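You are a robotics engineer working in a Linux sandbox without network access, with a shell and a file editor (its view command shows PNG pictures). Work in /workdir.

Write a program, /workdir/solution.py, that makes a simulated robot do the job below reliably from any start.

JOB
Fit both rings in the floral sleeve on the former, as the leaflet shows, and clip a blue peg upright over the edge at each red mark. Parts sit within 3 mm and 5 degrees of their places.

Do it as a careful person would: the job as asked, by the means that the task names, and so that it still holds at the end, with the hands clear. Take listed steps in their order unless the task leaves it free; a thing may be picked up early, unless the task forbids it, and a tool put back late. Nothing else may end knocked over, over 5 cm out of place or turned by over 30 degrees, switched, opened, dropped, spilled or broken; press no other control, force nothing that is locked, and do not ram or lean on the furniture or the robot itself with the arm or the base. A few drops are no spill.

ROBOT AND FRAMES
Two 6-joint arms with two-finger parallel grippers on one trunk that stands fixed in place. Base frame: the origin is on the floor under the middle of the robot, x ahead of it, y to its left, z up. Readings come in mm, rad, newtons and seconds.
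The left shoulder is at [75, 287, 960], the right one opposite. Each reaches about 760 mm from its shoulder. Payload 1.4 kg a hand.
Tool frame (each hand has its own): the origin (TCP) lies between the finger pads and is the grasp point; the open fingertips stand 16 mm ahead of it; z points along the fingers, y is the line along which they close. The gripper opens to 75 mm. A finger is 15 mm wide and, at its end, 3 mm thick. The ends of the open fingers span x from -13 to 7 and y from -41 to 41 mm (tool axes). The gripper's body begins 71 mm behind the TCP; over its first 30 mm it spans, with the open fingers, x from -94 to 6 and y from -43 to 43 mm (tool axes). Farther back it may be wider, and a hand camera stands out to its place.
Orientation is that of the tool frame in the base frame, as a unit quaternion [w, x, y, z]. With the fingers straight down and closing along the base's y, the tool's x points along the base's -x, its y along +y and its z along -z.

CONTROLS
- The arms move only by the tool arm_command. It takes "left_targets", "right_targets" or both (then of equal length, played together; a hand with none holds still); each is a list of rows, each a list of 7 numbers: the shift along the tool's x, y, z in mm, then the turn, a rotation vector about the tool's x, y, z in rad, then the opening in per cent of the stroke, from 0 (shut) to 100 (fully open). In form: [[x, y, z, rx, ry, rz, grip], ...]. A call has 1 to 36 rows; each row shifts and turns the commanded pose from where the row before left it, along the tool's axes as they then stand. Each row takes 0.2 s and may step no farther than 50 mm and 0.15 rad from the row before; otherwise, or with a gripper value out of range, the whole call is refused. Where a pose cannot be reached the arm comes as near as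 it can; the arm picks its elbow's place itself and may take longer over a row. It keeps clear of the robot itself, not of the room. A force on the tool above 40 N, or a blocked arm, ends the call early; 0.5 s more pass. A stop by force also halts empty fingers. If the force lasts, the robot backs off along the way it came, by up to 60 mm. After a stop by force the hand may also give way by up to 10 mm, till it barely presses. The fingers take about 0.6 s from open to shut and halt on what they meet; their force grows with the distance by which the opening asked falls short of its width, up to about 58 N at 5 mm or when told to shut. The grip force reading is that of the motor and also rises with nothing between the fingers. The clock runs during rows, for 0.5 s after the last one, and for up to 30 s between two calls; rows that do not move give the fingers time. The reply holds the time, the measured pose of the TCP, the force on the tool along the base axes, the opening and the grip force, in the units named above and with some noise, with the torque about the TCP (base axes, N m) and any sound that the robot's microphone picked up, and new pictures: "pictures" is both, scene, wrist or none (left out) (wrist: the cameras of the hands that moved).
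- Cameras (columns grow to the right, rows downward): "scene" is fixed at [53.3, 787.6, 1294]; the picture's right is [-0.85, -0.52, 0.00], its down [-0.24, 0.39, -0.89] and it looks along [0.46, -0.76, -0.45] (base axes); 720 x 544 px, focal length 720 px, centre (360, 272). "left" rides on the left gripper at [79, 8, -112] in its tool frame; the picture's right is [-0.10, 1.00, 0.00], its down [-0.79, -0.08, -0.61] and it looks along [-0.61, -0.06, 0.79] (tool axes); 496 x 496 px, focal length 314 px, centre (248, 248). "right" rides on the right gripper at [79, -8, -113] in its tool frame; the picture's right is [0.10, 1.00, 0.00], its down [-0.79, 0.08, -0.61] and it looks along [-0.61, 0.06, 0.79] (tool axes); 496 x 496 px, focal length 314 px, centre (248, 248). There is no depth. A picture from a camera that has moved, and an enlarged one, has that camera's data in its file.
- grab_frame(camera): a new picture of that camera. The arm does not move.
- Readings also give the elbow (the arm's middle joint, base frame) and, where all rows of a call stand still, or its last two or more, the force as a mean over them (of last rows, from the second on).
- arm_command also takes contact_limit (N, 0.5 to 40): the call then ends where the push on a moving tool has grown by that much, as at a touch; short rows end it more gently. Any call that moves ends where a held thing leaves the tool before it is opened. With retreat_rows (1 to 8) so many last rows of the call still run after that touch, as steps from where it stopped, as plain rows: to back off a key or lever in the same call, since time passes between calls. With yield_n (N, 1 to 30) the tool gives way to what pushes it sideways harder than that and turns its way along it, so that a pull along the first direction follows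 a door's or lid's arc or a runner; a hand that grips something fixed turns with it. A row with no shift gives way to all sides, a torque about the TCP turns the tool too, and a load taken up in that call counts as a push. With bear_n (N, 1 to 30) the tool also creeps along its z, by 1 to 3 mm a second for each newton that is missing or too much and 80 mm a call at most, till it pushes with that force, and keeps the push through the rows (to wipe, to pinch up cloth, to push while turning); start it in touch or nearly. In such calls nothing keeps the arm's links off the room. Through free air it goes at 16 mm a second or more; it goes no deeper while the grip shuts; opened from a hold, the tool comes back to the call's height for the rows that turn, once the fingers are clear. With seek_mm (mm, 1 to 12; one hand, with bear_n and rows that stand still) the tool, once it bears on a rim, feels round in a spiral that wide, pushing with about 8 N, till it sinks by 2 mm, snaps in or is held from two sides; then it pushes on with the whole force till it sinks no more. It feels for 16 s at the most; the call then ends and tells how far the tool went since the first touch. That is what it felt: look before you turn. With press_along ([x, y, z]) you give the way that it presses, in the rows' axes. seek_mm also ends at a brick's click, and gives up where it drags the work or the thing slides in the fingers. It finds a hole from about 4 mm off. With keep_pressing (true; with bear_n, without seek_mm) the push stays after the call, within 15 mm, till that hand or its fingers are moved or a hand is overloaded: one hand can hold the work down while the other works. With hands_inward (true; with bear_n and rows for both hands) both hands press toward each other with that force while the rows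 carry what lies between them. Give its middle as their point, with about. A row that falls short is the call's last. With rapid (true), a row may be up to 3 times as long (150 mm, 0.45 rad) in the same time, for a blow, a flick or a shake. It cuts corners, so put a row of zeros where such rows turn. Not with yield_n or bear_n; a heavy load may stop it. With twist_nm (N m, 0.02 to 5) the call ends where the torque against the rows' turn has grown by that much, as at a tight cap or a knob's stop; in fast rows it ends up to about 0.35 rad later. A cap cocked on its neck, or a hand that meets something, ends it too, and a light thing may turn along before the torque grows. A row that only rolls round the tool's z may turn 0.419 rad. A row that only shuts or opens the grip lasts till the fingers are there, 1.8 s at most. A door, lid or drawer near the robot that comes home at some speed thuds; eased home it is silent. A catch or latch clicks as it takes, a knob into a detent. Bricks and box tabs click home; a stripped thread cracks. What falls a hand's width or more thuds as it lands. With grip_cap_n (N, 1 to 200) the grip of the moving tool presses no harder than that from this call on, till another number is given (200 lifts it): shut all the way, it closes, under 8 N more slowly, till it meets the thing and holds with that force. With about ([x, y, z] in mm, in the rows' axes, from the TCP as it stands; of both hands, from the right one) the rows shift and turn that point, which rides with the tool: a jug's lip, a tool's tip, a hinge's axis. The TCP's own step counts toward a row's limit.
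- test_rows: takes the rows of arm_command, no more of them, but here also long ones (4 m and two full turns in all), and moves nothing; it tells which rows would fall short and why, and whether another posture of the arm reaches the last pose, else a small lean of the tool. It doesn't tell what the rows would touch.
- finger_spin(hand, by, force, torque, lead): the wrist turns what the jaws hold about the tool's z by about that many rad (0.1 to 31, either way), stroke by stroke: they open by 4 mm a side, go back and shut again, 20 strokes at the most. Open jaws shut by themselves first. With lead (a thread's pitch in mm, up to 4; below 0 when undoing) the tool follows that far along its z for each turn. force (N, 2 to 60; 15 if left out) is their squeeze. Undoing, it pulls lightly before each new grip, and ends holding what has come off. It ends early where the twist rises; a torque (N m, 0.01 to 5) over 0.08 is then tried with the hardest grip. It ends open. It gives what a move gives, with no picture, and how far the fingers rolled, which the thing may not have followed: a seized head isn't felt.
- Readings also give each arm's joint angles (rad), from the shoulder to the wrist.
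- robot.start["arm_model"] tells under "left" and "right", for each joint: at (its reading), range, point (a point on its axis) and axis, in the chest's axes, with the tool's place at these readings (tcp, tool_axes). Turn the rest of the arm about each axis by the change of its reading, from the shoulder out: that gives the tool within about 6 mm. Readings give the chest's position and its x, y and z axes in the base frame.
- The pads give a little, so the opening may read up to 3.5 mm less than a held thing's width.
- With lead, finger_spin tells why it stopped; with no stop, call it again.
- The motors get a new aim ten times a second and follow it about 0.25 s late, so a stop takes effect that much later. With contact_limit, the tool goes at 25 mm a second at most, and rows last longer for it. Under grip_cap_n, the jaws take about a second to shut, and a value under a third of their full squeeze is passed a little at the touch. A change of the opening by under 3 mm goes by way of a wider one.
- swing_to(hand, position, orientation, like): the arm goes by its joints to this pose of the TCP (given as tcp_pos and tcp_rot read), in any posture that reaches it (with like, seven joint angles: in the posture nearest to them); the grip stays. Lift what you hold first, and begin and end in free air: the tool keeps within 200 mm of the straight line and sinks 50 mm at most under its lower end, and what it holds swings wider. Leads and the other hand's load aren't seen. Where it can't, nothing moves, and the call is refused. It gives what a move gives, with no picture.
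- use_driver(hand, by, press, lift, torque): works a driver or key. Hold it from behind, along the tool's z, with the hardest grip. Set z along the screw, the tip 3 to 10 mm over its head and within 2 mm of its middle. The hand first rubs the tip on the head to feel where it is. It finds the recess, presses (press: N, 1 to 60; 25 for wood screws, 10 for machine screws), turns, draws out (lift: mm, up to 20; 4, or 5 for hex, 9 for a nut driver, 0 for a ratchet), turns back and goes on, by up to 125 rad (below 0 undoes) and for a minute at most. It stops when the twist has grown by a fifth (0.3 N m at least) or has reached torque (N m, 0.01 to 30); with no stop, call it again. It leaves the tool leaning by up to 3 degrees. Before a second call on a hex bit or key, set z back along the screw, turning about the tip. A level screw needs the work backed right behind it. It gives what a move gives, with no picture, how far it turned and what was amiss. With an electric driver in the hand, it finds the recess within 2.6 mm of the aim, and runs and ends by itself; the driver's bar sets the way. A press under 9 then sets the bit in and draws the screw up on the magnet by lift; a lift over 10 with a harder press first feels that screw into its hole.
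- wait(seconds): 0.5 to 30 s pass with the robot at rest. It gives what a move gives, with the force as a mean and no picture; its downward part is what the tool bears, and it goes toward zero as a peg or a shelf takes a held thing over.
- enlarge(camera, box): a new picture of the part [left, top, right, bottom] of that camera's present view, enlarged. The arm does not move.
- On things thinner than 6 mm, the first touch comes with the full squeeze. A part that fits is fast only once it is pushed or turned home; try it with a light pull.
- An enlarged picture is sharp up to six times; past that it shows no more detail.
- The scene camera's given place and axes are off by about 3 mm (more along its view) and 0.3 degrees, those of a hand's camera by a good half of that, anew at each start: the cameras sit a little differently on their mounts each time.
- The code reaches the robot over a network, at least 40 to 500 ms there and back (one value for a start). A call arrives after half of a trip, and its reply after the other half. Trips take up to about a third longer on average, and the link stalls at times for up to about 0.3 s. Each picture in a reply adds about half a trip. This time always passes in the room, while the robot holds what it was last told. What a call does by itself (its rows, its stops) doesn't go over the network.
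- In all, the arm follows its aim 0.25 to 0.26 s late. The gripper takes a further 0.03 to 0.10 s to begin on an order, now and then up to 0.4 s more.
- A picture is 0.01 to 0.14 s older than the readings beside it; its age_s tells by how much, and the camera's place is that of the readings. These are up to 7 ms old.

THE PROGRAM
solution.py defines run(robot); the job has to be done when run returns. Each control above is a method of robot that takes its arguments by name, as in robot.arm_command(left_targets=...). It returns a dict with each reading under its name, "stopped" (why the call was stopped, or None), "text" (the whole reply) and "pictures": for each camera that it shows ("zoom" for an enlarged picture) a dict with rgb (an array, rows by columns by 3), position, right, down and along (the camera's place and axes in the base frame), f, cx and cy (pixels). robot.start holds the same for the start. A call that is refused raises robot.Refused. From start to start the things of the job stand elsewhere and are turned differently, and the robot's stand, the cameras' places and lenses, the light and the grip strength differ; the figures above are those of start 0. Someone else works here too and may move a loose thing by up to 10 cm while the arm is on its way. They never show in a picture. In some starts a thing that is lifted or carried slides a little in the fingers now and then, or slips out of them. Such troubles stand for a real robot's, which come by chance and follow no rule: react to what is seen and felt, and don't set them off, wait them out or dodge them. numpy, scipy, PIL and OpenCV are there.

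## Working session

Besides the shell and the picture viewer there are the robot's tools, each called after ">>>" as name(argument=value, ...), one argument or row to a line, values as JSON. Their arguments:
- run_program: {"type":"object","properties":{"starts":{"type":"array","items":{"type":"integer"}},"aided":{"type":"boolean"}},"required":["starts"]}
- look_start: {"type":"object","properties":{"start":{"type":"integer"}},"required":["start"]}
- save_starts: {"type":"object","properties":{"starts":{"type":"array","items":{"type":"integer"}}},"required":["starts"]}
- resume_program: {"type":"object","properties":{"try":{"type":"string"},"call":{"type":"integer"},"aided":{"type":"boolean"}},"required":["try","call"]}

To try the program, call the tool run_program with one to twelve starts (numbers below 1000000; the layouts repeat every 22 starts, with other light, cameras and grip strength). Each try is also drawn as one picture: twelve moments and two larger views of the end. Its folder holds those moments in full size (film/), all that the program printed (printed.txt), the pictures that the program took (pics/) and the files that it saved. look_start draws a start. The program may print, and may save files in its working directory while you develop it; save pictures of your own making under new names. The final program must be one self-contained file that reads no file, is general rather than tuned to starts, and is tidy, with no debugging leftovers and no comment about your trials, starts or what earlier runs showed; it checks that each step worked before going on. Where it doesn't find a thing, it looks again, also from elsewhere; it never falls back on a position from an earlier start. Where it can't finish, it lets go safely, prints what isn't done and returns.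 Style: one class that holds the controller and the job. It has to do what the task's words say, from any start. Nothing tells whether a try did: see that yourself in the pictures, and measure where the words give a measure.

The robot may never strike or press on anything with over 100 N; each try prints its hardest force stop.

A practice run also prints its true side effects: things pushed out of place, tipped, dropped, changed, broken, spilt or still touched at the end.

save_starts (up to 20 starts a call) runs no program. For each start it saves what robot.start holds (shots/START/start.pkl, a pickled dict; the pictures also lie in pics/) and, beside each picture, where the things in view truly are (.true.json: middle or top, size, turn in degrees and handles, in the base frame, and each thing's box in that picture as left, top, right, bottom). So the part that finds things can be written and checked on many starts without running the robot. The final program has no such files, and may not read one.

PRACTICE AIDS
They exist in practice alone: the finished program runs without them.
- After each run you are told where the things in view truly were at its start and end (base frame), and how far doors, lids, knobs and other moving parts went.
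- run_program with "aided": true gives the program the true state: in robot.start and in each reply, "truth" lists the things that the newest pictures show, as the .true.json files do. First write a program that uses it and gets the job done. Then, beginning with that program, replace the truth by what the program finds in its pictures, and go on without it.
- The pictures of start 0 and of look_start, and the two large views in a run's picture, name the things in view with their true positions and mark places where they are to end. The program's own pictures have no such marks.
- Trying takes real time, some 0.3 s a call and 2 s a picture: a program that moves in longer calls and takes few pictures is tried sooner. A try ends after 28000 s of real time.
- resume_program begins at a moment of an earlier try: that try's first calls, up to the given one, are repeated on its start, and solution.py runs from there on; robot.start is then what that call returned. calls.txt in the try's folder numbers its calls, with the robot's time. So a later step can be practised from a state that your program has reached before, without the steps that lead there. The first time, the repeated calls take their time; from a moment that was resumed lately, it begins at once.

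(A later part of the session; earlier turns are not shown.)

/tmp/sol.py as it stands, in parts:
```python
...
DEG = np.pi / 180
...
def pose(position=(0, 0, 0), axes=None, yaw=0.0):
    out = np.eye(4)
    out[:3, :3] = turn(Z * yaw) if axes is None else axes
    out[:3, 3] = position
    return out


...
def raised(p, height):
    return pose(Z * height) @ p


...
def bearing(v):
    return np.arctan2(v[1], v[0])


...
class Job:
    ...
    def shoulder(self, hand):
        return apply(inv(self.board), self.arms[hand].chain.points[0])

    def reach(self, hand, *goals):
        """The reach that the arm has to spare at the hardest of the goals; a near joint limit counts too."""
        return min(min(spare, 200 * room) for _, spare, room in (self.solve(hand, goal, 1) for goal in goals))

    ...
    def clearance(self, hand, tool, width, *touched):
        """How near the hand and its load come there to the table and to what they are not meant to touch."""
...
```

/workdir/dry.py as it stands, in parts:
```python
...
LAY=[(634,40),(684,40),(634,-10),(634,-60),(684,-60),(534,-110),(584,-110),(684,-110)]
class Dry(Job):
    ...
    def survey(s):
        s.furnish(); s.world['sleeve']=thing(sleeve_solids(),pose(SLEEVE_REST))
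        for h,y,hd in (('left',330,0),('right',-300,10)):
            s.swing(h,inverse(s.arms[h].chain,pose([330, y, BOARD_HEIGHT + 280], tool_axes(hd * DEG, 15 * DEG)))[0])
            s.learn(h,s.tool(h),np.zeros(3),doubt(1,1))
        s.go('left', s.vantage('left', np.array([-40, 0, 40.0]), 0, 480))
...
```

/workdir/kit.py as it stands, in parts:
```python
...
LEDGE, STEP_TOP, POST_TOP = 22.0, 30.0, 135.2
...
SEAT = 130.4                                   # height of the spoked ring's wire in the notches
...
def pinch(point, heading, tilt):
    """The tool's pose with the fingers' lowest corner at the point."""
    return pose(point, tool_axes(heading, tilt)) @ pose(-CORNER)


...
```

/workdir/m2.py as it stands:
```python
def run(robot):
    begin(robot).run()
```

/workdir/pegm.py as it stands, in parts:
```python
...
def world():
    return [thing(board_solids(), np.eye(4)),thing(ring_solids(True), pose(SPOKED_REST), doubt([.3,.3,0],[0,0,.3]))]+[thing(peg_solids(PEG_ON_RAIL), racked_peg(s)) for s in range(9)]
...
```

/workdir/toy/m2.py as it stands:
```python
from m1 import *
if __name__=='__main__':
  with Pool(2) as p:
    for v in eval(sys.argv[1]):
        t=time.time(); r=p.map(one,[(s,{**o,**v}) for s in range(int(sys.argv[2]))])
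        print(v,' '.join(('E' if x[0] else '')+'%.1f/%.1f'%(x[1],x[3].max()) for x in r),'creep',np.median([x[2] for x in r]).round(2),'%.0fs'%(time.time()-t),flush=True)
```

View /workdir/runs/046_start14/film.png

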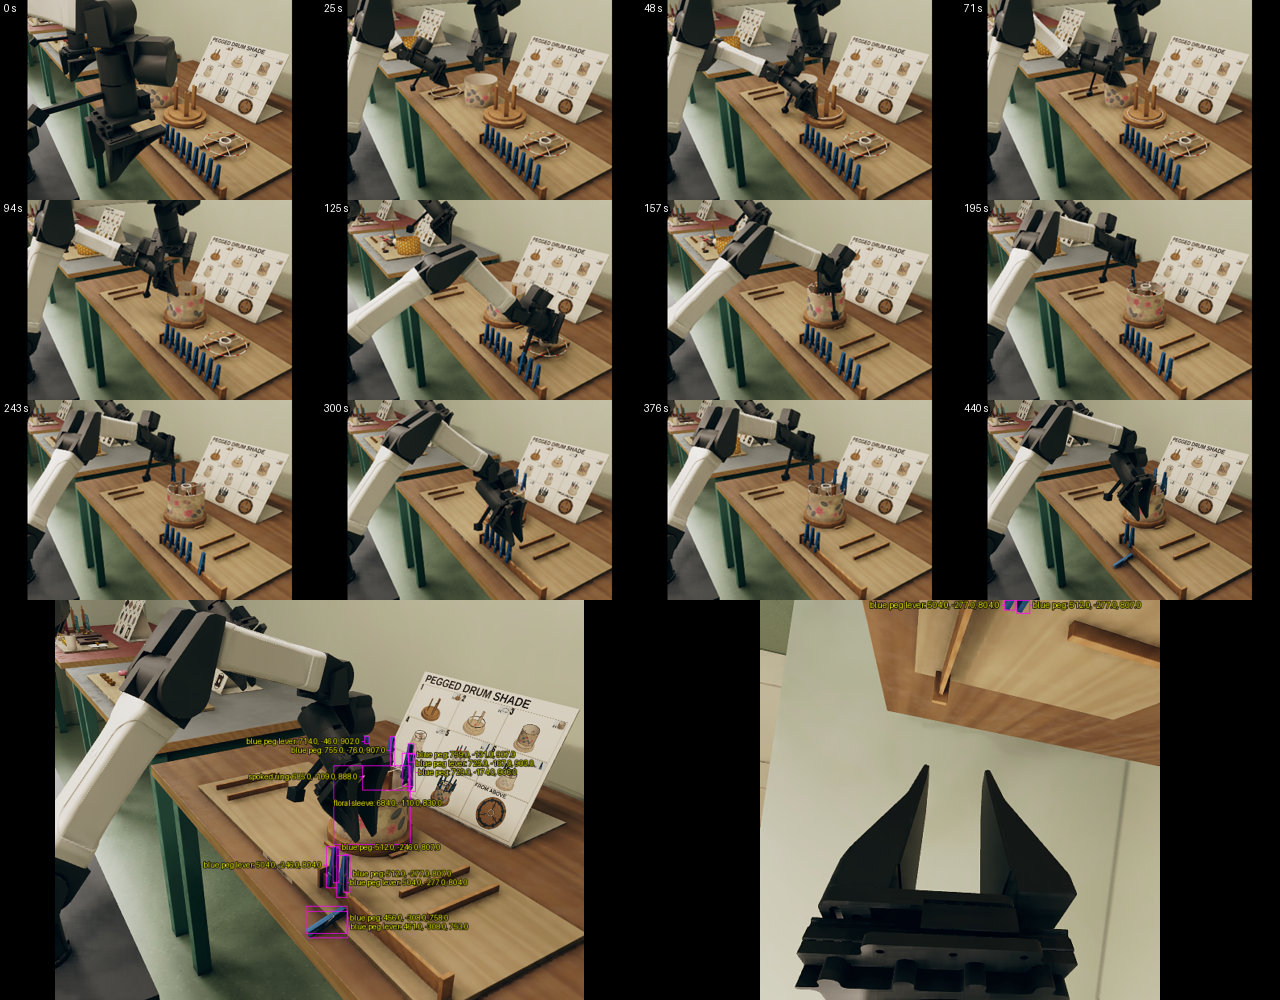

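```bash
cd /workdir && sed -n 66,100p runs/046_start14/log.txt | cut -c1-240; cat job.py
```

```text
[94 t95]   L27r sc0.81 [ 0.1 -0.   0.5][-0.1  0.2 -0. ] load:233/0.98
[94 t95] seated [-1.55  0.55 -0.34] [ 0.5   0.42 -0.92]
[98 t98]   L28r sc0.78 [ 0.  -0.   0.1][ 0.  0. -0.] board:88/0.99 former:295/0.96 plain:61/0.70 sleeve:258/0.98
[98 t98] placed sleeve [ 0.8  -0.85  0.64] 0.37 258 0.98
[98 t98] ##### fit_spoked_ring
[101 t103]   L29l sc0.70 [-0.1  0.   0. ][ 0.1 -0.  -0.1] board:485/0.82 former:359/0.97 spoked:381/0.97 sleeve:300/0.99
[104 t106]   L30r sc0.81 [0.4 0.3 0.3][ 0.2 -0.2  0. ] board:295/0.97 former:303/0.97 spoked:374/1.00 sleeve:206/0.99
[104 t106] hold 52.0 24
[107 t111]   L31r sc0.73 [-3.1  0.7 -0.8][0.2 0.3 0.1] board:158/0.93 former:47/1.00 spoked:288/0.85 sleeve:81/0.99
[108 t111] HEARD thud take go follow play send
[110 t114]   L32r sc0.72 [1.1 1.5 1.6][-0.  -0.3  0.1] board:116/0.94 former:43/0.93 spoked:242/0.80 sleeve:70/1.00
[115 t122]    settled 5 [22.   5.1 47.5] [-2.2  6.1  0.4]
[116 t122] HEARD thud descend rise follow play send
[119 t128]    settled 3 [-0.6 -0.3 -0.9] [ 0.1 -0.2  0.2]
[120 t130] grip 39.0 55.0
[122 t131] TRUE sleeve [686.0, -111.0, 829.0] ring [ 682. -110.  927.] 
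[124 t135]   L33r sc0.71 [ 0.  -1.4 -2.3][-0.6  0.1 -0.1] board:8/1.00 former:235/0.87 sleeve:175/0.90
[124 t135]   L33r sc0.41 [1.  0.5 2.3][-0.4 -0.6 -0.1] load:288/0.56
[125 t135]   L34l sc0.75 [ 0.7  0.3 -0.1][-0.  -0.   0.2] board:109/1.00 former:274/0.89 sleeve:224/0.96
[125 t135]   L34l sc0.68 [-0.4 -0.3  0. ][ 0.4  0.  -0. ] load:269/0.89
[126 t135] TRUE sleeve [686.0, -111.0, 829.0] ring [ 682. -110.  903.] 
[127 t136] TRUE sleeve [686.0, -111.0, 829.0] ring [ 683. -111.  897.] 
[128 t137] TRUE sleeve [686.0, -111.0, 829.0] ring [ 684. -112.  897.] 
[129 t138] TRUE sleeve [686.0, -111.0, 829.0] ring [ 684. -112.  898.] 
[130 t139] TRUE sleeve [686.0, -111.0, 829.0] ring [ 687. -111.  902.] 
[131 t140] TRUE sleeve [686.0, -111.0, 829.0] ring [ 685. -111.  900.] 
[131 t141]    settled 5 [0.  0.9 0.6] [ 0.1 -0.2  0.1]
[133 t142]   L35r sc0.71 [0.3 0.  0.1][ 0.1  0.  -0. ] board:8/1.00 former:161/0.88 sleeve:171/0.89
[133 t142]   L35r sc0.48 [ 0.1 -0.4 -0.1][ 0.1 -0.1 -0.3] load:288/0.66
[134 t142]   L36l sc0.73 [0.5 0.2 0. ][-0.  -0.   0.1] board:68/0.97 former:253/0.88 sleeve:206/0.94
[134 t142]   L36l sc0.72 [-0.   0.3 -0.4][-0.1  0.5  0.3] load:262/0.91
[134 t142] lower [-0.58  0.67  0.26] [-0.02 -0.64  0.11]
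[135 t142] TRUE sleeve [685.0, -111.0, 829.0] ring [ 685. -111.  889.] 
[137 t145]   L37l sc0.72 [ 0.5  0.2 -0. ][-0.  -0.   0.1] board:68/0.97 former:229/0.88 sleeve:199/0.92
[137 t145]   L37l sc0.74 [1.2 0.2 1.4][ 0.2 -0.1  0.1] load:236/0.93

    # ------------------------------------------------------------ finding things

    def furnish(self):
        """The kit as it is laid out on its board."""
        flat = doubt([0.3, 0.3, 0], [0, 0, 0.2])
        self.world = {'board': thing(board_solids(), np.eye(4)),
                      'former': thing(former_solids(), np.eye(4), doubt([0.5, 0.5, 0], [0, 0, 1]), flat),
                      'plain': thing(ring_solids(False), pose(PLAIN_REST), doubt([1, 1, 0], 0), flat),
                      'spoked': thing(ring_solids(True), pose(SPOKED_REST), doubt([1, 1, 0], [0, 0, 1]), flat)}
        self.world.update({slot: thing(peg_solids(PEG_ON_RAIL), racked_peg(slot)) for slot in range(9)})

    def board_from(self, hand, view):
        """Looks for the board in a picture, beginning at its row of blue pegs."""
        arm = self.arms[hand]
        eye = forward(arm.chain, arm.q)[0] @ arm.mount
        rack = np.mean(PEG_SLOTS, 0)
        for pixels in blue_patches(view):
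            points = cast(view, eye, pixels, BOARD_HEIGHT + rack[2])
            along = np.linalg.eigh(np.cov(points[:, :2].T))[1][:, 1]
            ends = np.percentile(points[:, :2] @ along, [1, 99])
            if not 150 < ends[1] - ends[0] < 450:
                continue
            middle = points.mean(0) + np.r_[along, 0] * (ends.mean() - points.mean(0)[:2] @ along)
            facing = wrap(bearing(along) + np.pi / 2, np.pi)
            for yaw in facing + np.array([0, -7, 7, 180]) * DEG:
                place = inv(pose(middle, yaw=yaw) @ pose(-rack)) @ eye
                lever = carry(place[:3, 3] - rack)
                camera = Rec(pose=place, doubt=lever @ doubt(12, 3) @ lever.T, screens=self.camera(hand).screens)
                result = fit(view, camera, list(self.world.values()))
                self.debug_look(hand, view, result)
                if found(result.things[0], 0.72, 200) and found(result.things[1], 0.8, 150):
                    yaw = yaw_of(eye @ inv(result.camera.pose))
                    self.board = pose(eye[:3, 3], yaw=yaw) @ pose(-result.camera.pose[:3, 3])
                    self.learn(hand, result.camera.pose @ inv(arm.mount), result.camera.pose[:3, 3], result.camera.doubt)
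                    return True
        return False

    def register(self, hand):
        """Ties the second arm's readings to the board; its first picture may lie far from where it is expected."""
        arm = self.arms[hand]
        for aside, distance in ((0, 480), (-15, 420), (15, 520)):
            self.go(hand, self.vantage(hand, np.array([-40, 0, 40.0]), aside * DEG, distance))
            view, camera = self.snap(hand), self.camera(hand)
            for pan, nod in sorted(product((0, -6, 6), (0, -6, 6)), key=np.linalg.norm):
                seed = moved(camera, camera.pose @ pose(axes=turn(np.array([nod, pan, 0]) * DEG)))
                result = self.match(hand, view, seed, self.world)
                self.debug_look(hand, view, result)
                if found(result.things['board'], 0.72, 150) and found(result.things['former'], 0.8, 120):
                    self.learn(hand, result.camera.pose @ inv(arm.mount), result.camera.pose[:3, 3], result.camera.doubt)
                    return view
        raise Trouble(f'the {hand} camera does not find the board')

    def survey(self):
        """Finds the board, and ties both arms to it."""
        def scan(hand, y, heading):
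            place = pose([330, y, BOARD_HEIGHT + 280], tool_axes(heading * DEG, 15 * DEG))
            self.swing(hand, inverse(self.arms[hand].chain, place)[0])
            return self.snap(hand)

        self.furnish()
        for arm in self.arms.values():
            arm.sightings.clear()
        calibrated = self.calibrate_camera('left', scan('left', 330, 0))
        for y, heading in ((-300, 10), (-340, 25), (-380, -5), (-200, 25), (-200, -15)):
            view = scan('right', y, heading)
            self.calibrate_camera('right', view)
            if self.board_from('right', view):
                break
        else:
            raise Trouble('the board is not found')
        view = self.register('left')
        if not calibrated:
            self.calibrate_camera('left', view)
        self.world['sleeve'] = thing(sleeve_solids(), pose(SLEEVE_REST), doubt([3, 3, 0], 0), doubt([0.3, 0.3, 0], 0))

    def sweep(self, hand, name, sight, radius):
        """Searches a picture for a thing that is not where it was: on the former, and on the board within that radius."""
        item = self.world[name]
        grid = np.array(list(product(np.arange(-radius, radius + 1, 45.0), repeat=2)))
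        height, unsure = (0, doubt([18, 18, 0], 0)) if name == 'sleeve' else (9, doubt([18, 18, 6], [4, 4, 0]))
        places = [(Z * HOME[name], doubt(4, [4, 4, 0]))]
        for x, y in grid[np.argsort(np.linalg.norm(grid, axis=1))]:
            place = item.pose[:3, 3] * [1, 1, 0] + [x, y, height]
            if np.hypot(x, y) < radius + 15 and np.hypot(*place[:2]) > 90:
                places.append((place, unsure))
        best = None
        for place, unsure in places:
            for yaw in np.array([0, 40, 80] if name == 'spoked' else [0]) * DEG:
                seed = moved(item, pose(place, yaw=yaw_of(item.pose) + yaw), unsure + doubt(0, [0, 0, 10 * (name == 'spoked')]))
                trial = self.match(hand, sight.view, sight.camera, {name: seed})
                if found(trial.things[name], 0.7, 100) and (best is None or trial.score > best.score):
                    best = trial
            if best and best.things[name].share > 0.93:
                break
        if best:
            self.debug_look(hand, sight.view, best)
            self.debug('FOUND', name, best.things[name].pose[:3, 3], lean_of(best.things[name].pose) / DEG)
            self.world[name] = best.things[name]
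        return best is not None

    def locate(self, hand, name):
        """Looks at a loose thing, and for it if it has been moved."""
        for aside, distance, radius in ((0, 400, 135), (20, 470, 180), (-20, 520, 270)):
            target = self.world[name].pose[:3, 3] * [1, 1, 0] + Z * 40
            self.travel(hand, self.vantage(hand, target, aside * DEG, distance, 45 * DEG))
            sight = self.look(hand)
            if sight.good and (found(self.world[name], 0.8, 100) or self.sweep(hand, name, sight, radius)):
                return
        raise Trouble(f'the {NAMES[name]} is not found')

    # ------------------------------------------------------------ picking up and setting down

    def descend(self, hand, goal, within, axes):
        """Comes straight down to just over the goal, and eases the finger tips onto it."""
        self.rise(hand, goal[2, 3] - self.tool(hand)[2, 3] + 2, pace=6)
        self.settle(hand, goal, within, CORNER, axes)

    def check_grip(self, hand, name, low, high):
        """Checks that the shut fingers have met something of that width."""
        self.debug('grip', self.width(hand), self.readings[hand + '_finger_force'])
        if not low < self.width(hand) < high:
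            raise Trouble(f'the fingers missed the {NAMES.get(name, "peg")}')

    def hold(self, hand, name, load, slack, slide, origin):
        """Records what the hand now holds (given in the tool's frame), how far it may slide, and where it came from."""
        arm = self.arms[hand]
        del self.world[name]
        lever = carry(load.pose[:3, 3] - CORNER)
        arm.held, arm.load, load.slack, load.slide = name, load, slack, lever @ slide @ lever.T
        arm.origin, arm.held_width = origin, self.width(hand)
        self.unsure_hold(hand, 1.2, 2.5)

    def unsure_hold(self, hand, shift, turn_deg):
        """Allows for the held thing having slid or turned between the finger tips."""
        load = self.arms[hand].load
        lever = carry(load.pose[:3, 3] - CORNER)
        load.doubt = lever @ doubt(shift, turn_deg) @ lever.T

    def take(self, hand, name, grasp, opening, widths):
        """Comes down on a thing from above, looks whether all is still in its place, and shuts the fingers on it."""
        self.arms[hand].grip = 100 * opening / STROKE
        before = self.world[name].pose
        self.travel(hand, raised(grasp, 55))
        for height in (22, 0):
            self.look(hand)
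            item = self.world[name]
            if not found(item, 0.62) or np.linalg.norm(item.pose[:3, 3] - before[:3, 3]) > 8:
                raise Trouble(f'the {NAMES[name]} has moved')
            if 'sleeve' in self.world and self.world['sleeve'].seen > 60 and not found(self.world['sleeve'], 0.4):
                raise Trouble('the sleeve has moved')
            goal = pose(item.pose[:3, 3] - before[:3, 3]) @ grasp
            if height:
                self.go(hand, raised(goal, height), pace=20)
        axes = tool_axes(bearing(goal[:3, 1]) - np.pi / 2, 0)
        self.settle(hand, raised(goal, 18), spread([2, 1.5, 6], 2), CORNER, axes)
        self.descend(hand, goal, spread([2, 1.5, 1.2], 1.5), axes)
        self.set_grip(hand, 0)
        self.check_grip(hand, name, *widths)
        tool = self.tool(hand)
        sideways = ((apply(tool, CORNER) - apply(goal, CORNER)) @ tool[:3, 1]) * tool[:3, 1]
        self.hold(hand, name, reframed(moved(item, pose(sideways) @ item.pose), inv(tool)), doubt(0.3, 0.3), doubt(3.5, 6), tool)

    def let_go(self, hand, opening):
        arm = self.arms[hand]
        self.world[arm.held], arm.held, arm.load = self.carried(hand), None, None
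        self.set_grip(hand, opening)

    def watch(self, hand, point, size, own=True):
        """Looks at what the hand holds with the other hand's camera, and with its own where asked or needed."""
        seen = False
        for eye in (hand, other(hand)) if own else (other(hand), hand):
            if eye != hand or not seen:
                self.look(eye, *((None, None) if eye == hand else (point, size)))
                seen |= found(self.arms[hand].load, 0.55, 15)
        if not seen:
            raise Trouble(f'the {NAMES.get(self.arms[hand].held, "peg")} is not seen in the fingers')

    def carrying_tilt(self, hand, radius, height, depth):
        """The least tilt of a pinch on a round edge that can be brought to that height on the former, and its heading."""
        headings = bearing(-self.shoulder(hand)) - np.array([35, 30, 25, 20]) * DEG
        body, former = hand_body(9, self.arms[hand].mount), self.world['former']
        body, posts = thing(body, np.eye(4)), thing(former.solids[2:], former.pose)
        for tilt, heading in product(np.arange(30, 80, 2) * DEG, headings):
            tool = rim_pinch(radius, height, depth, heading, tilt)
            if self.reach(hand, tool) > 22 and gap(moved(body, tool), posts) > 7:
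                return tilt, heading
        return 80 * DEG, headings[0]

    def rim_grasp(self, hand, name, radius, height, depth, tilts):
        """A pinch on a round thing's edge that is within reach and clear of its neighbours."""
        place = self.world[name].pose
        toward = bearing(place[:3, 3] - self.shoulder(hand)) - yaw_of(place)
        best = None
        for tilt in np.arange(min(tilts), tilts[1] + 1e-3, 3 * DEG):
            for aside in np.array([-12, -24, 0, -36, 12, -48, -60, -72]) * DEG:
                grasp = place @ rim_pinch(radius, height, depth, toward + aside, tilt)
                sunk = max(-apply(grasp, CORNER)[2], 0)
                grasp = raised(grasp, sunk)
                if self.reach(hand, grasp, raised(grasp, 55)) > 9:
                    room = min(self.clearance(hand, raised(grasp, 2 * (sunk > 0)), 22, name), 6)
                    if best is None or room > best[0] + 0.5:
                        best = room, grasp
            if best and best[0] >= 6:
                break
        if best is None or best[0] < 0.5:
            raise Trouble(f'the {NAMES[name]} cannot be reached')
        self.debug('plan', name, np.array(tilts) / DEG, best[0], np.arccos(-best[1][2, 2]) / DEG)
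        return best[1]

    def line_up(self, hand, goal, within, point, size):
        """Watches the held ring or sleeve and corrects the hand, till it stands at the pose that goal gives."""
        arm = self.arms[hand]
        for attempt in range(7):
            self.settle(hand, goal(), 0.75 * within, arm.load.pose[:3, 3])
            self.watch(hand, point, size, own=attempt % 3 == 0)
            error = offset(goal() @ arm.load.pose, self.carried(hand).pose)
            self.debug('lower', error[:3], error[3:] / DEG)
            if (np.abs(error) < within * (1 + attempt / 8)).all():
                return
        raise Trouble(f'the {NAMES[arm.held]} does not line up')

    def lower_round(self, hand, heading, height):
        """Carries the held ring or sleeve over the former's posts and down round them, nearly to that height.

        Returns the function that gives the tool's pose for a height of the part.
        """
        arm = self.arms[hand]

        def stage(z):
            load, middle = self.carried(hand).pose, self.world['former'].pose[:3, 3] + Z * z
            tool = pose(middle, turn(np.cross(load[:3, 2], Z)) @ load[:3, :3]) @ inv(arm.load.pose)
            tool = about(middle, Z * wrap(heading + np.pi / 2 - bearing(tool[:3, 1]))) @ tool
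            return self.leaned(hand, tool, middle, np.interp(z - height, (0, 40), (8, 20)))

        above = POST_TOP + 35
        start = self.carried(hand).pose[:3, 3]
        self.rise(hand, 25)
        self.go(hand, self.leaned(hand, raised(self.tool(hand), above - start[2] - 25), start + Z * above), stage(above))
        self.unsure_hold(hand, 1.5, 5)
        self.watch(hand, Z * 150, 420)
        self.go(hand, stage(above - 15), stage(100), stage(height + 12), pace=25)
        self.watch(hand, Z * 60, 260)
        return stage

    def set_down(self, hand, stage, height, within, point, size):
        """Lines the held part up at that height and lowers it home; where it lands on an edge, it is slid off it."""
        arm = self.arms[hand]
        home = HOME[arm.held]
        drawn_in = pose(1.0 * unit(self.shoulder(hand) * [1, 1, 0]))    # the hand strays outward as it sinks
        self.line_up(hand, lambda: drawn_in @ stage(height), within, point, size)
        self.rise(hand, home - 3.5 - self.carried(hand).pose[2, 3], pace=4)
        for _ in range(4):
            self.watch(hand, point, size, own=False)
            error = offset(stage(home) @ arm.load.pose, self.carried(hand).pose)
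            self.debug('seated', error[:3], error[3:] / DEG)
            if np.hypot(*error[:2]) < 2.2 and error[2] > -2.2:
                return
            self.settle(hand, stage(home - 1), spread([1, 1, 2.5], [1.5, 1.5, 4]), arm.load.pose[:3, 3], tries=2)

    # ------------------------------------------------------------ the rings and the sleeve

    def in_place(self, name, shift=2.6, lean=2.5):
        """Whether the last look found that part at its place on the former."""
        item = self.world[name]
        error = item.pose[:3, 3] + item.pose[:3, 2] * SLEEVE_HEIGHT / 2 * (name == 'sleeve')
        error = error - self.world['former'].pose[:3, 3] - Z * (HOME[name] + SLEEVE_HEIGHT / 2 * (name == 'sleeve'))
        self.debug('placed', name, error, lean_of(item.pose) / DEG, item.seen, item.share)
        return found(item, 0.55) and np.linalg.norm(error) < shift and lean_of(item.pose) < lean * DEG

    def confirm(self, hand, name, point, size):
        """Looks whether a part that was let go has come to its place."""
        for _ in range(2):
            self.look(hand, point, size)
            if self.in_place(name):
                return self.fitted.add(name)
        raise Trouble(f'the {NAMES[name]} is not in its place')

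    def fit_plain_ring(self):
        """Drops the plain ring round the former's step."""
        hand = 'left'
        tilt, heading = self.carrying_tilt(hand, RING, STEP_TOP + 7, 5)
        self.travel('right', self.vantage('right', Z * 80, 28 * DEG, 420))
        self.look('right')
        if self.arms[hand].held is None:
            self.locate(hand, 'sleeve')
            self.locate(hand, 'plain')
            if self.in_place('plain'):
                return self.fitted.add('plain')
            self.take(hand, 'plain', self.rim_grasp(hand, 'plain', RING, 0, 5, (tilt, 58 * DEG)), 22, (0.8, 4))
        stage = self.lower_round(hand, heading, STEP_TOP + 7.5)
        self.line_up(hand, lambda: stage(STEP_TOP + 7.5), spread([1, 1, 2], [0.9, 0.9, 5]), Z * 60, 260)
        self.let_go(hand, 9)
        self.world['plain'] = moved(self.world['plain'], raised(self.world['former'].pose, HOME['plain'] + 1),
                                    doubt([1, 1, 2], [1.5, 1.5, 0]))
        self.go(hand, self.leaned(hand, raised(self.tool(hand), 140), self.tool(hand)[:3, 3] + Z * 140), pace=30)
        self.confirm('right', 'plain', Z * 30, 220)

    def fit_sleeve(self):
        """Stands the sleeve on the former's ledge, round the plain ring."""
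        hand = 'left'
        tilt, heading = self.carrying_tilt(hand, SLEEVE, RIM + 10, 8)
        if self.arms[hand].held is None:
            self.locate(hand, 'sleeve')
            if self.in_place('sleeve'):
                return self.fitted.add('sleeve')
            grasp = self.rim_grasp(hand, 'sleeve', SLEEVE - 0.3, SLEEVE_HEIGHT, 8, (tilt, 72 * DEG))
            self.take(hand, 'sleeve', grasp, 16, (-1, 3))
        stage = self.lower_round(hand, heading, LEDGE + 9)
        self.set_down(hand, stage, LEDGE + 9, spread([1, 1, 2], [0.9, 0.9, 5]), Z * 70, 260)
        self.let_go(hand, 12)
        self.world['sleeve'].doubt = doubt(1, [1, 1, 0])
        self.world['sleeve'].slack = doubt([0.4, 0.4, 0.2], [0.1, 0.1, 0])
        self.rise(hand, 25)
        self.confirm('right', 'sleeve', Z * 70, 260)

    def hub_grasp(self, hand, seat):
        """A pinch on the spoked ring's hub with which it is best brought to its seat."""
        rest, facing = self.world['spoked'].pose, bearing(-self.shoulder(hand)) - yaw_of(seat)
        best, most = None, -np.inf
        for tilt, aside in product(range(26, 61, 2), (-5, 0, 5, -10)):
            hold = pinch(Z * 3.0, facing + aside * DEG, tilt * DEG)
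            spare = min(self.reach(hand, raised(seat @ hold, 10)), 24)
            if spare > most + 1 and self.reach(hand, rest @ hold) > 9 and self.clearance(hand, rest @ hold, 54, 'spoked') > 2:
                best, most = rest @ hold, spare
        if best is None:
            raise Trouble('the spoked ring cannot be reached')
        self.debug('hold', np.arccos(-best[2, 2]) / DEG, most)
        return best

    def fit_spoked_ring(self):
        """Lays the spoked ring in the sleeve's top, hub up, with its spokes in the posts' notches."""
        hand = 'right'
        arm = self.arms[hand]

        def seat(ring, z=SEAT):
            former = self.world['former'].pose
            middle = (former[:3, 3] + apply(self.world['sleeve'].pose, Z * SLEEVE_HEIGHT)) / 2
            return pose([*middle[:2], z], yaw=yaw_of(ring.pose) + wrap(yaw_of(former) - yaw_of(ring.pose), 120 * DEG))

        def stage(z):
            place = seat(self.carried(hand), z)
            return self.leaned(hand, place @ inv(arm.load.pose), place[:3, 3], np.interp(z - SEAT, (12, 45), (8, 20)))

        self.world.pop('plain', None)
        self.travel('left', self.vantage('left', Z * RIM, -8 * DEG, 400, 36 * DEG))
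        self.look('left')
        if arm.held is None:
            self.locate(hand, 'spoked')
            self.take(hand, 'spoked', self.hub_grasp(hand, seat(self.world['spoked'])), 54, (35, 42))
        self.rise(hand, 25)
        start = self.carried(hand).pose[:3, 3]
        lift = max(SEAT + 50 - start[2], 0)
        self.go(hand, self.leaned(hand, raised(self.tool(hand), lift), start + Z * lift), stage(SEAT + 45))
        self.unsure_hold(hand, 1.5, 3)
        self.watch(hand, Z * (RIM + 20), 260)
        self.go(hand, stage(SEAT + 20), pace=12)
        self.set_down(hand, stage, SEAT + 12, spread([0.9, 0.9, 3], 1.1), Z * RIM, 220)
        self.let_go(hand, 52)
        self.world['spoked'].doubt = doubt(1, 1)
        self.world['sleeve'].doubt = doubt([1, 1, 0.5], [0.5, 0.5, 0])
        self.rise(hand, 30)
        self.confirm('left', 'spoked', Z * RIM, 220)
        ring = self.world['spoked']
        ring.pose = ring.pose @ pose(yaw=120 * DEG * round((yaw_of(self.world['former'].pose) - yaw_of(ring.pose)) / (120 * DEG)))
```

```bash
cd /workdir && cat dry.py; cat dry2.py; cat build.py; grep -h "\] hold " runs/04[3-6]*/log.txt | awk '{print $4,$5}' | sort | uniq -c; grep -l "HEARD thud take" runs/0[34]*/log.txt
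```

```text
from replay import *
S=load_solution(); from sol import *
import pickle
S.FRICTION*=0
LAY=[(634,40),(684,40),(634,-10),(634,-60),(684,-60),(534,-110),(584,-110),(684,-110)]
class Dry(Job):
    checks=True
    def __init__(s,lay,err=(0,0,0)):
        st=pickle.load(open('/workdir/shots/4/start.pkl','rb'))
        Job.__init__(s,Rec(start=st,count=0,Refused=KeyboardInterrupt)); s.board=pose([lay[0]+err[0],lay[1]+err[1],752+err[2]]); s.t=0; s.looks=0; s.next_width=6
    def survey(s):
        s.furnish(); s.world['sleeve']=thing(sleeve_solids(),pose(SLEEVE_REST))
        for h,y,hd in (('left',330,0),('right',-300,10)):
            s.swing(h,inverse(s.arms[h].chain,pose([330, y, BOARD_HEIGHT + 280], tool_axes(hd * DEG, 15 * DEG)))[0])
            s.learn(h,s.tool(h),np.zeros(3),doubt(1,1))
        s.go('left', s.vantage('left', np.array([-40, 0, 40.0]), 0, 480))
    def debug(s,*a):
        if a[0] not in ('peg error','lower','placed','peg placed','seated','grip'): print(f'[{s.t:.0f}]',*[round(float(x),1) if isinstance(x,(float,np.floating)) else x for x in a])
    def debug_settled(s,*a): pass
    def debug_sunk(s,*a): pass
    def send(s,**rows): [s.play(hand,[s.arms[hand].q]) for hand in rows]
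    def play(s,hand,aims,shut=False,pause=0,opening=None):
        w=s.grabbed(hand) if shut else None
        if shut: s.arms[hand].grip=0
        if opening: s.arms[hand].grip=opening/.75
        a=s.arms[hand]; n=0
        for q in aims:
            e=offset(forward(a.chain,q)[0],forward(a.chain,a.q)[0]); n+=max(1,np.ceil(np.linalg.norm(e[3:])/0.148)); a.play=np.clip(a.play+(q-a.q)/PLAY,-1,1); a.q=a.aim=q
        s.t+=0.2*n+0.9; s.robot.count+=1
        s.readings[hand+'_grip_width']=a.grip*.75 or w or s.grabbed(hand)
    def grabbed(s,hand):
        a=s.arms[hand]
        if a.held is not None: return s.width(hand)
        c=apply(s.tool(hand),CORNER)
        if np.hypot(*c[:2])<50: return 17.4
        d={n:gap(thing([block(c,(1,1,1))],np.eye(4)),i) for n,i in s.world.items() if isinstance(n,int)}
        if d and min(d.values())<6: return 6.0
        return 38.6 if hand=='right' else (1.8 if c[2]<50 else 0.6)
    def swing(s,hand,q): s.arms[hand].q=s.arms[hand].aim=q
    def look(s,hand,*a,**k):
        s.looks+=1; s.t+=1.2
        for i in list(s.world.values())+[x.load for x in s.arms.values() if x.load]: i.seen,i.share=300,1.0
        return Rec(good=True)
    def confirm(s,hand,name,*a):
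        p=s.world[name].pose; s.world[name].pose=pose(Z*HOME[name],yaw=yaw_of(p)); Job.confirm(s,hand,name,*a)
    def find_rise(s,hand): s.look(hand)
    def bear_down(s,places,*f):
        for h in places: s.go(h,places[h])
        return np.full(len(places),1.5*f[-1])
    def find_turn(s,hand):
        for n in('former','sleeve','spoked',*s.clipped.values()): s.world[n]=moved(s.world[n],pose(yaw=s.turning)@s.world[n].pose)
        s.turning=0
if __name__=='__main__':
  for lay in [LAY[int(k)] for k in sys.argv[1]]:
    print('=========',lay); j=Dry(lay); t0=time.process_time()
    j.run()
    print('time',j.t,'looks',j.looks,'calls',j.robot.count,'cpu',time.process_time()-t0)
from dry import *
for k in sys.argv[1]:
    lay=LAY[int(k)]; print('=====',lay); j=Dry(lay); j.survey(); j.world.pop('plain')
    j.world['sleeve'].pose=pose(Z*(LEDGE+3)); j.world['spoked'].pose=pose(Z*SEAT)
    for m in range(9):
        j.world[m]=thing(peg_solids(PEG_CLIPPED),j.peg_place(m)); j.clipped[m]=m
    for h in HANDS: j.stand_by(h)
    j.press_sleeve()
    for m in map(int,sys.argv[2] if len(sys.argv)>2 else ""):
        p=j.push_plan(m)
        if p: j.push_peg(m,p)
import sys,re,base64,zlib
# usage: build.py main.py [state.pkl|-] [out]
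files=['vis.py','arm.py','kit.py','core.py','job.py','pegs.py','dev.py',sys.argv[1]]
parts=[open(f).read() for f in files]
out=parts[0]
for f,p in zip(files[1:],parts[1:]):
    p=re.sub(r'^from (vis|arm|kit|core|job) import \*\n','',p,flags=re.M)
    out+=p if f in('job.py','pegs.py') else '\n\n'+p.lstrip('\n')
out+='\nSTATE=%r\n'%(base64.b64encode(zlib.compress(open(sys.argv[2],'rb').read())).decode() if len(sys.argv)>2 and sys.argv[2]!='-' else '')
open(sys.argv[3] if len(sys.argv)>3 else 'solution.py','w').write(out)
      4 26.0 24
      2 32.0 24
      1 42.0 24
      1 44.0 23.89
      2 44.0 24
      1 48.0 23.35
      1 48.0 23.59
      2 50.0 24
      4 52.0 24
      1 60.0 1.71
      1 60.0 19.65
runs/045_start14/log.txt
runs/046_start14/log.txt
```

```bash
cd /workdir && python3 build.py m2.py && grep -H "\] hold 60" runs/04[3-6]*/log.txt; grep -A6 "HEARD thud take" runs/045_start14/log.txt | cut -c1-160; cat > dry4.py <<'EOF'
from dry import *
for k in sys.argv[1]:
    lay=LAY[int(k)]; print('=====',lay); j=Dry(lay); j.survey(); j.world.pop('plain')
    j.world['sleeve'].pose=pose(Z*(LEDGE)); seat=pose(Z*SEAT); hand='right'
    rest, facing = j.world['spoked'].pose, bearing(-j.shoulder(hand))
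    for tilt in range(36,66,4):
        out=[]
        for aside in (-30,-20,-10,-5,0,5,10,20):
            hold = pinch(Z * 3.0, facing + aside * DEG, tilt * DEG)
            out.append('%4.0f/%3.0f/%3.0f'%(j.reach(hand, raised(seat @ hold, 10)),j.clearance(hand, rest @ hold, 54, 'spoked'),min(j.clearance(hand, raised(rest @ hold,z), 54, 'spoked','board') for z in (0,10,20,30,45))))
        print(tilt,*out,'cam',(rest@hold@j.arms[hand].mount)[:3,3].round())
EOF
python3 dry4.py 7413
```

```text
runs/045_start11/log.txt:[106 t111] hold 60.0 1.71
runs/046_start12/log.txt:[112 t123] hold 60.0 19.65
[101 t106] HEARD thud take go follow play send
[103 t108]   L32r sc0.71 [1.2 0.8 2.1][-0.  -0.3  0.2] board:119/0.92 former:43/0.86 spoked:257/0.81 sleeve:70/0.99
[108 t117]    settled 5 [16.7  5.3 46.6] [-1.9  5.  -0.1]
[112 t123]    settled 3 [0.7 0.4 0.3] [ 0.1 -0.1  0.2]
[113 t124] grip 38.6 54.7
[115 t126] TRUE sleeve [684.0, -111.0, 829.0] ring [ 679. -109.  925.] 
[117 t129]   L33r sc0.72 [-0.4 -0.  -1.3][-0.4  0.  -0. ] board:9/1.00 former:237/0.89 sleeve:168/0.90
===== (684, -110)
36  -49/  2/  2  -41/  1/  1  -36/  2/  2  -35/  4/  6  -34/  5/  6  -35/  4/  8  -36/  5/ 15  -41/  6/ 27 cam [-108. -327.   78.]
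40  -34/  0/  0  -24/ -2/ -2  -18/ -1/ -1  -17/  4/  4  -16/  4/  3  -17/  4/  7  -18/  5/ 13  -24/  6/ 26 cam [-111. -329.   69.]
44  -18/  0/ -0   -7/ -4/ -4   -1/ -3/ -3    1/  2/  2    2/  1/  1    1/  4/  6   -1/  5/ 11   -7/  6/ 24 cam [-114. -331.   59.]
48   -3/ -2/ -2    9/ -6/ -6   17/ -4/ -4   18/  1/  0   19/ -0/ -0   18/  4/  5   17/  5/ 10    9/  6/ 24 cam [-116. -333.   49.]
52   12/ -3/ -3   25/ -7/ -7   33/ -5/ -6   35/ -1/ -1   36/ -1/ -1   35/  4/  4   33/  5/  9   25/  6/ 24 cam [-117. -334.   39.]
56   27/ -4/ -5   41/ -7/ -7   49/ -6/ -7   51/ -2/ -2   52/ -2/ -2   51/  4/  5   49/  5/  7   41/  6/ 21 cam [-118. -334.   29.]
60   41/ -5/ -5   55/ -7/ -7   64/ -7/ -7   67/ -3/ -3   67/ -3/ -3   67/  2/  4   64/  2/  6   55/  2/ 14 cam [-118. -334.   18.]
64   54/ -6/ -5   69/ -6/ -7   79/ -6/ -7   81/ -6/ -3   82/ -6/ -3   81/ -6/  2   79/ -6/  2   69/ -6/  2 cam [-118. -334.    8.]
===== (684, -60)
36  -65/  2/  2  -56/  2/  2  -51/  4/  4  -50/  5/  6  -50/  4/  8  -50/  5/ 15  -51/  5/ 16  -56/  7/ 27 cam [-102. -334.   78.]
40  -49/ -1/ -1  -39/ -0/ -1  -34/  3/  3  -32/  3/  3  -32/  4/  5  -32/  5/ 13  -34/  5/ 15  -39/  8/ 26 cam [-105. -337.   69.]
44  -34/ -3/ -3  -23/ -3/ -3  -16/  2/  2  -14/  2/  2  -14/  3/  4  -14/  5/ 11  -16/  5/ 13  -23/  8/ 25 cam [-107. -339.   59.]
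48  -18/ -5/ -5   -6/ -5/ -5    1/  0/  0    3/  0/ -0    3/  3/  3    3/  5/  9    1/  5/ 12   -6/  8/ 24 cam [-109. -340.   49.]
52   -3/ -6/ -6   10/ -6/ -6   18/ -1/ -1   20/ -1/ -1   20/  2/  2   20/  5/  8   18/  5/ 11   10/  8/ 22 cam [-110. -341.   39.]
56   11/ -7/ -8   25/ -8/ -8   33/ -2/ -2   36/ -2/ -2   36/  2/  2   36/  5/  6   33/  5/ 10   25/  7/ 21 cam [-111. -342.   29.]
60   25/ -8/ -8   40/ -8/ -8   49/ -3/ -3   51/ -3/ -3   52/  2/  2   51/  2/  5   49/  2/  9   40/  2/ 14 cam [-111. -342.   18.]
64   38/ -6/ -8   54/ -6/ -8   63/ -6/ -3   65/ -6/ -3   66/ -6/  2   65/ -6/  2   63/ -6/  2   54/ -6/  2 cam [-111. -342.    8.]
===== (684, 40)
36 -105/  1/  1  -97/  2/  2  -92/  4/  6  -90/  4/ 12  -90/  5/ 14  -90/  5/ 18  -92/  7/ 29  -97/  8/ 30 cam [ -89. -346.   78.]
40  -89/ -1/ -1  -80/ -1/ -1  -74/  4/  5  -72/  4/ 10  -72/  5/ 12  -72/  5/ 17  -74/  7/ 26  -80/  8/ 30 cam [ -91. -349.   69.]
44  -74/ -2/ -2  -63/ -2/ -2  -56/  3/  3  -55/  5/  9  -54/  5/ 10  -55/  5/ 16  -56/  7/ 24  -63/  8/ 30 cam [ -93. -351.   59.]
48  -59/ -2/ -2  -47/ -4/ -4  -39/  1/  1  -38/  4/  8  -37/  5/  9  -38/  5/ 15  -39/  7/ 23  -47/  8/ 30 cam [ -95. -353.   49.]
52  -44/ -3/ -3  -31/ -4/ -4  -23/ -0/ -0  -21/  4/  8  -20/  5/  9  -21/  5/ 14  -23/  7/ 23  -31/  8/ 30 cam [ -96. -354.   39.]
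56  -29/ -2/ -2  -16/ -4/ -4   -7/ -2/ -2   -5/  4/  7   -5/  5/  7   -5/  5/ 14   -7/  7/ 21  -16/  7/ 26 cam [ -97. -355.   29.]
60  -16/ -2/ -3   -1/ -4/ -4    8/ -3/ -3   10/  2/  7   11/  2/  6   10/  2/ 14    8/  2/ 14   -1/  2/ 14 cam [ -97. -355.   18.]
64   -3/ -6/ -3   13/ -6/ -4   22/ -6/ -3   24/ -6/  2   25/ -6/  2   24/ -6/  2   22/ -6/  2   13/ -6/  2 cam [ -97. -355.    8.]
===== (634, -60)
36  -21/  2/  2  -12/  2/  2   -7/  4/  7   -6/  4/  6   -6/  4/ 10   -6/  5/ 15   -7/  5/ 17  -12/  7/ 30 cam [ -99. -337.   78.]
40   -5/ -1/ -1    5/ -1/ -1   10/  4/  4   12/  4/  3   12/  4/  9   12/  5/ 12   10/  5/ 15    5/  8/ 28 cam [-102. -339.   69.]
44   10/ -3/ -4   21/ -3/ -3   28/  2/  2   30/  2/  2   30/  4/  7   30/  5/ 11   28/  5/ 14   21/  8/ 28 cam [-104. -342.   59.]
48   26/ -6/ -6   38/ -5/ -5   45/  0/  0   47/  1/  1   48/  4/  6   47/  5/ 10   45/  5/ 14   38/  8/ 26 cam [-106. -343.   49.]
52   41/ -7/ -7   54/ -6/ -6   62/ -1/ -1   64/ -1/ -1   65/  4/  6   64/  5/  9   62/  5/ 12   54/  8/ 24 cam [-107. -344.   39.]
56   55/ -8/ -8   70/ -7/ -8   78/ -2/ -2   80/ -2/ -2   81/  4/  6   80/  5/  7   78/  5/ 11   70/  7/ 24 cam [-108. -345.   29.]
60   69/ -8/ -8   85/ -8/ -8   94/ -3/ -3   96/ -2/ -2   97/  2/  6   96/  2/  6   94/  2/ 11   85/  2/ 14 cam [-108. -345.   18.]
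64   83/ -6/ -8   99/ -6/ -8  108/ -6/ -3  110/ -6/ -2  111/ -6/  2  110/ -6/  2  108/ -6/  2   99/ -6/  2 cam [-108. -345.    8.]
```

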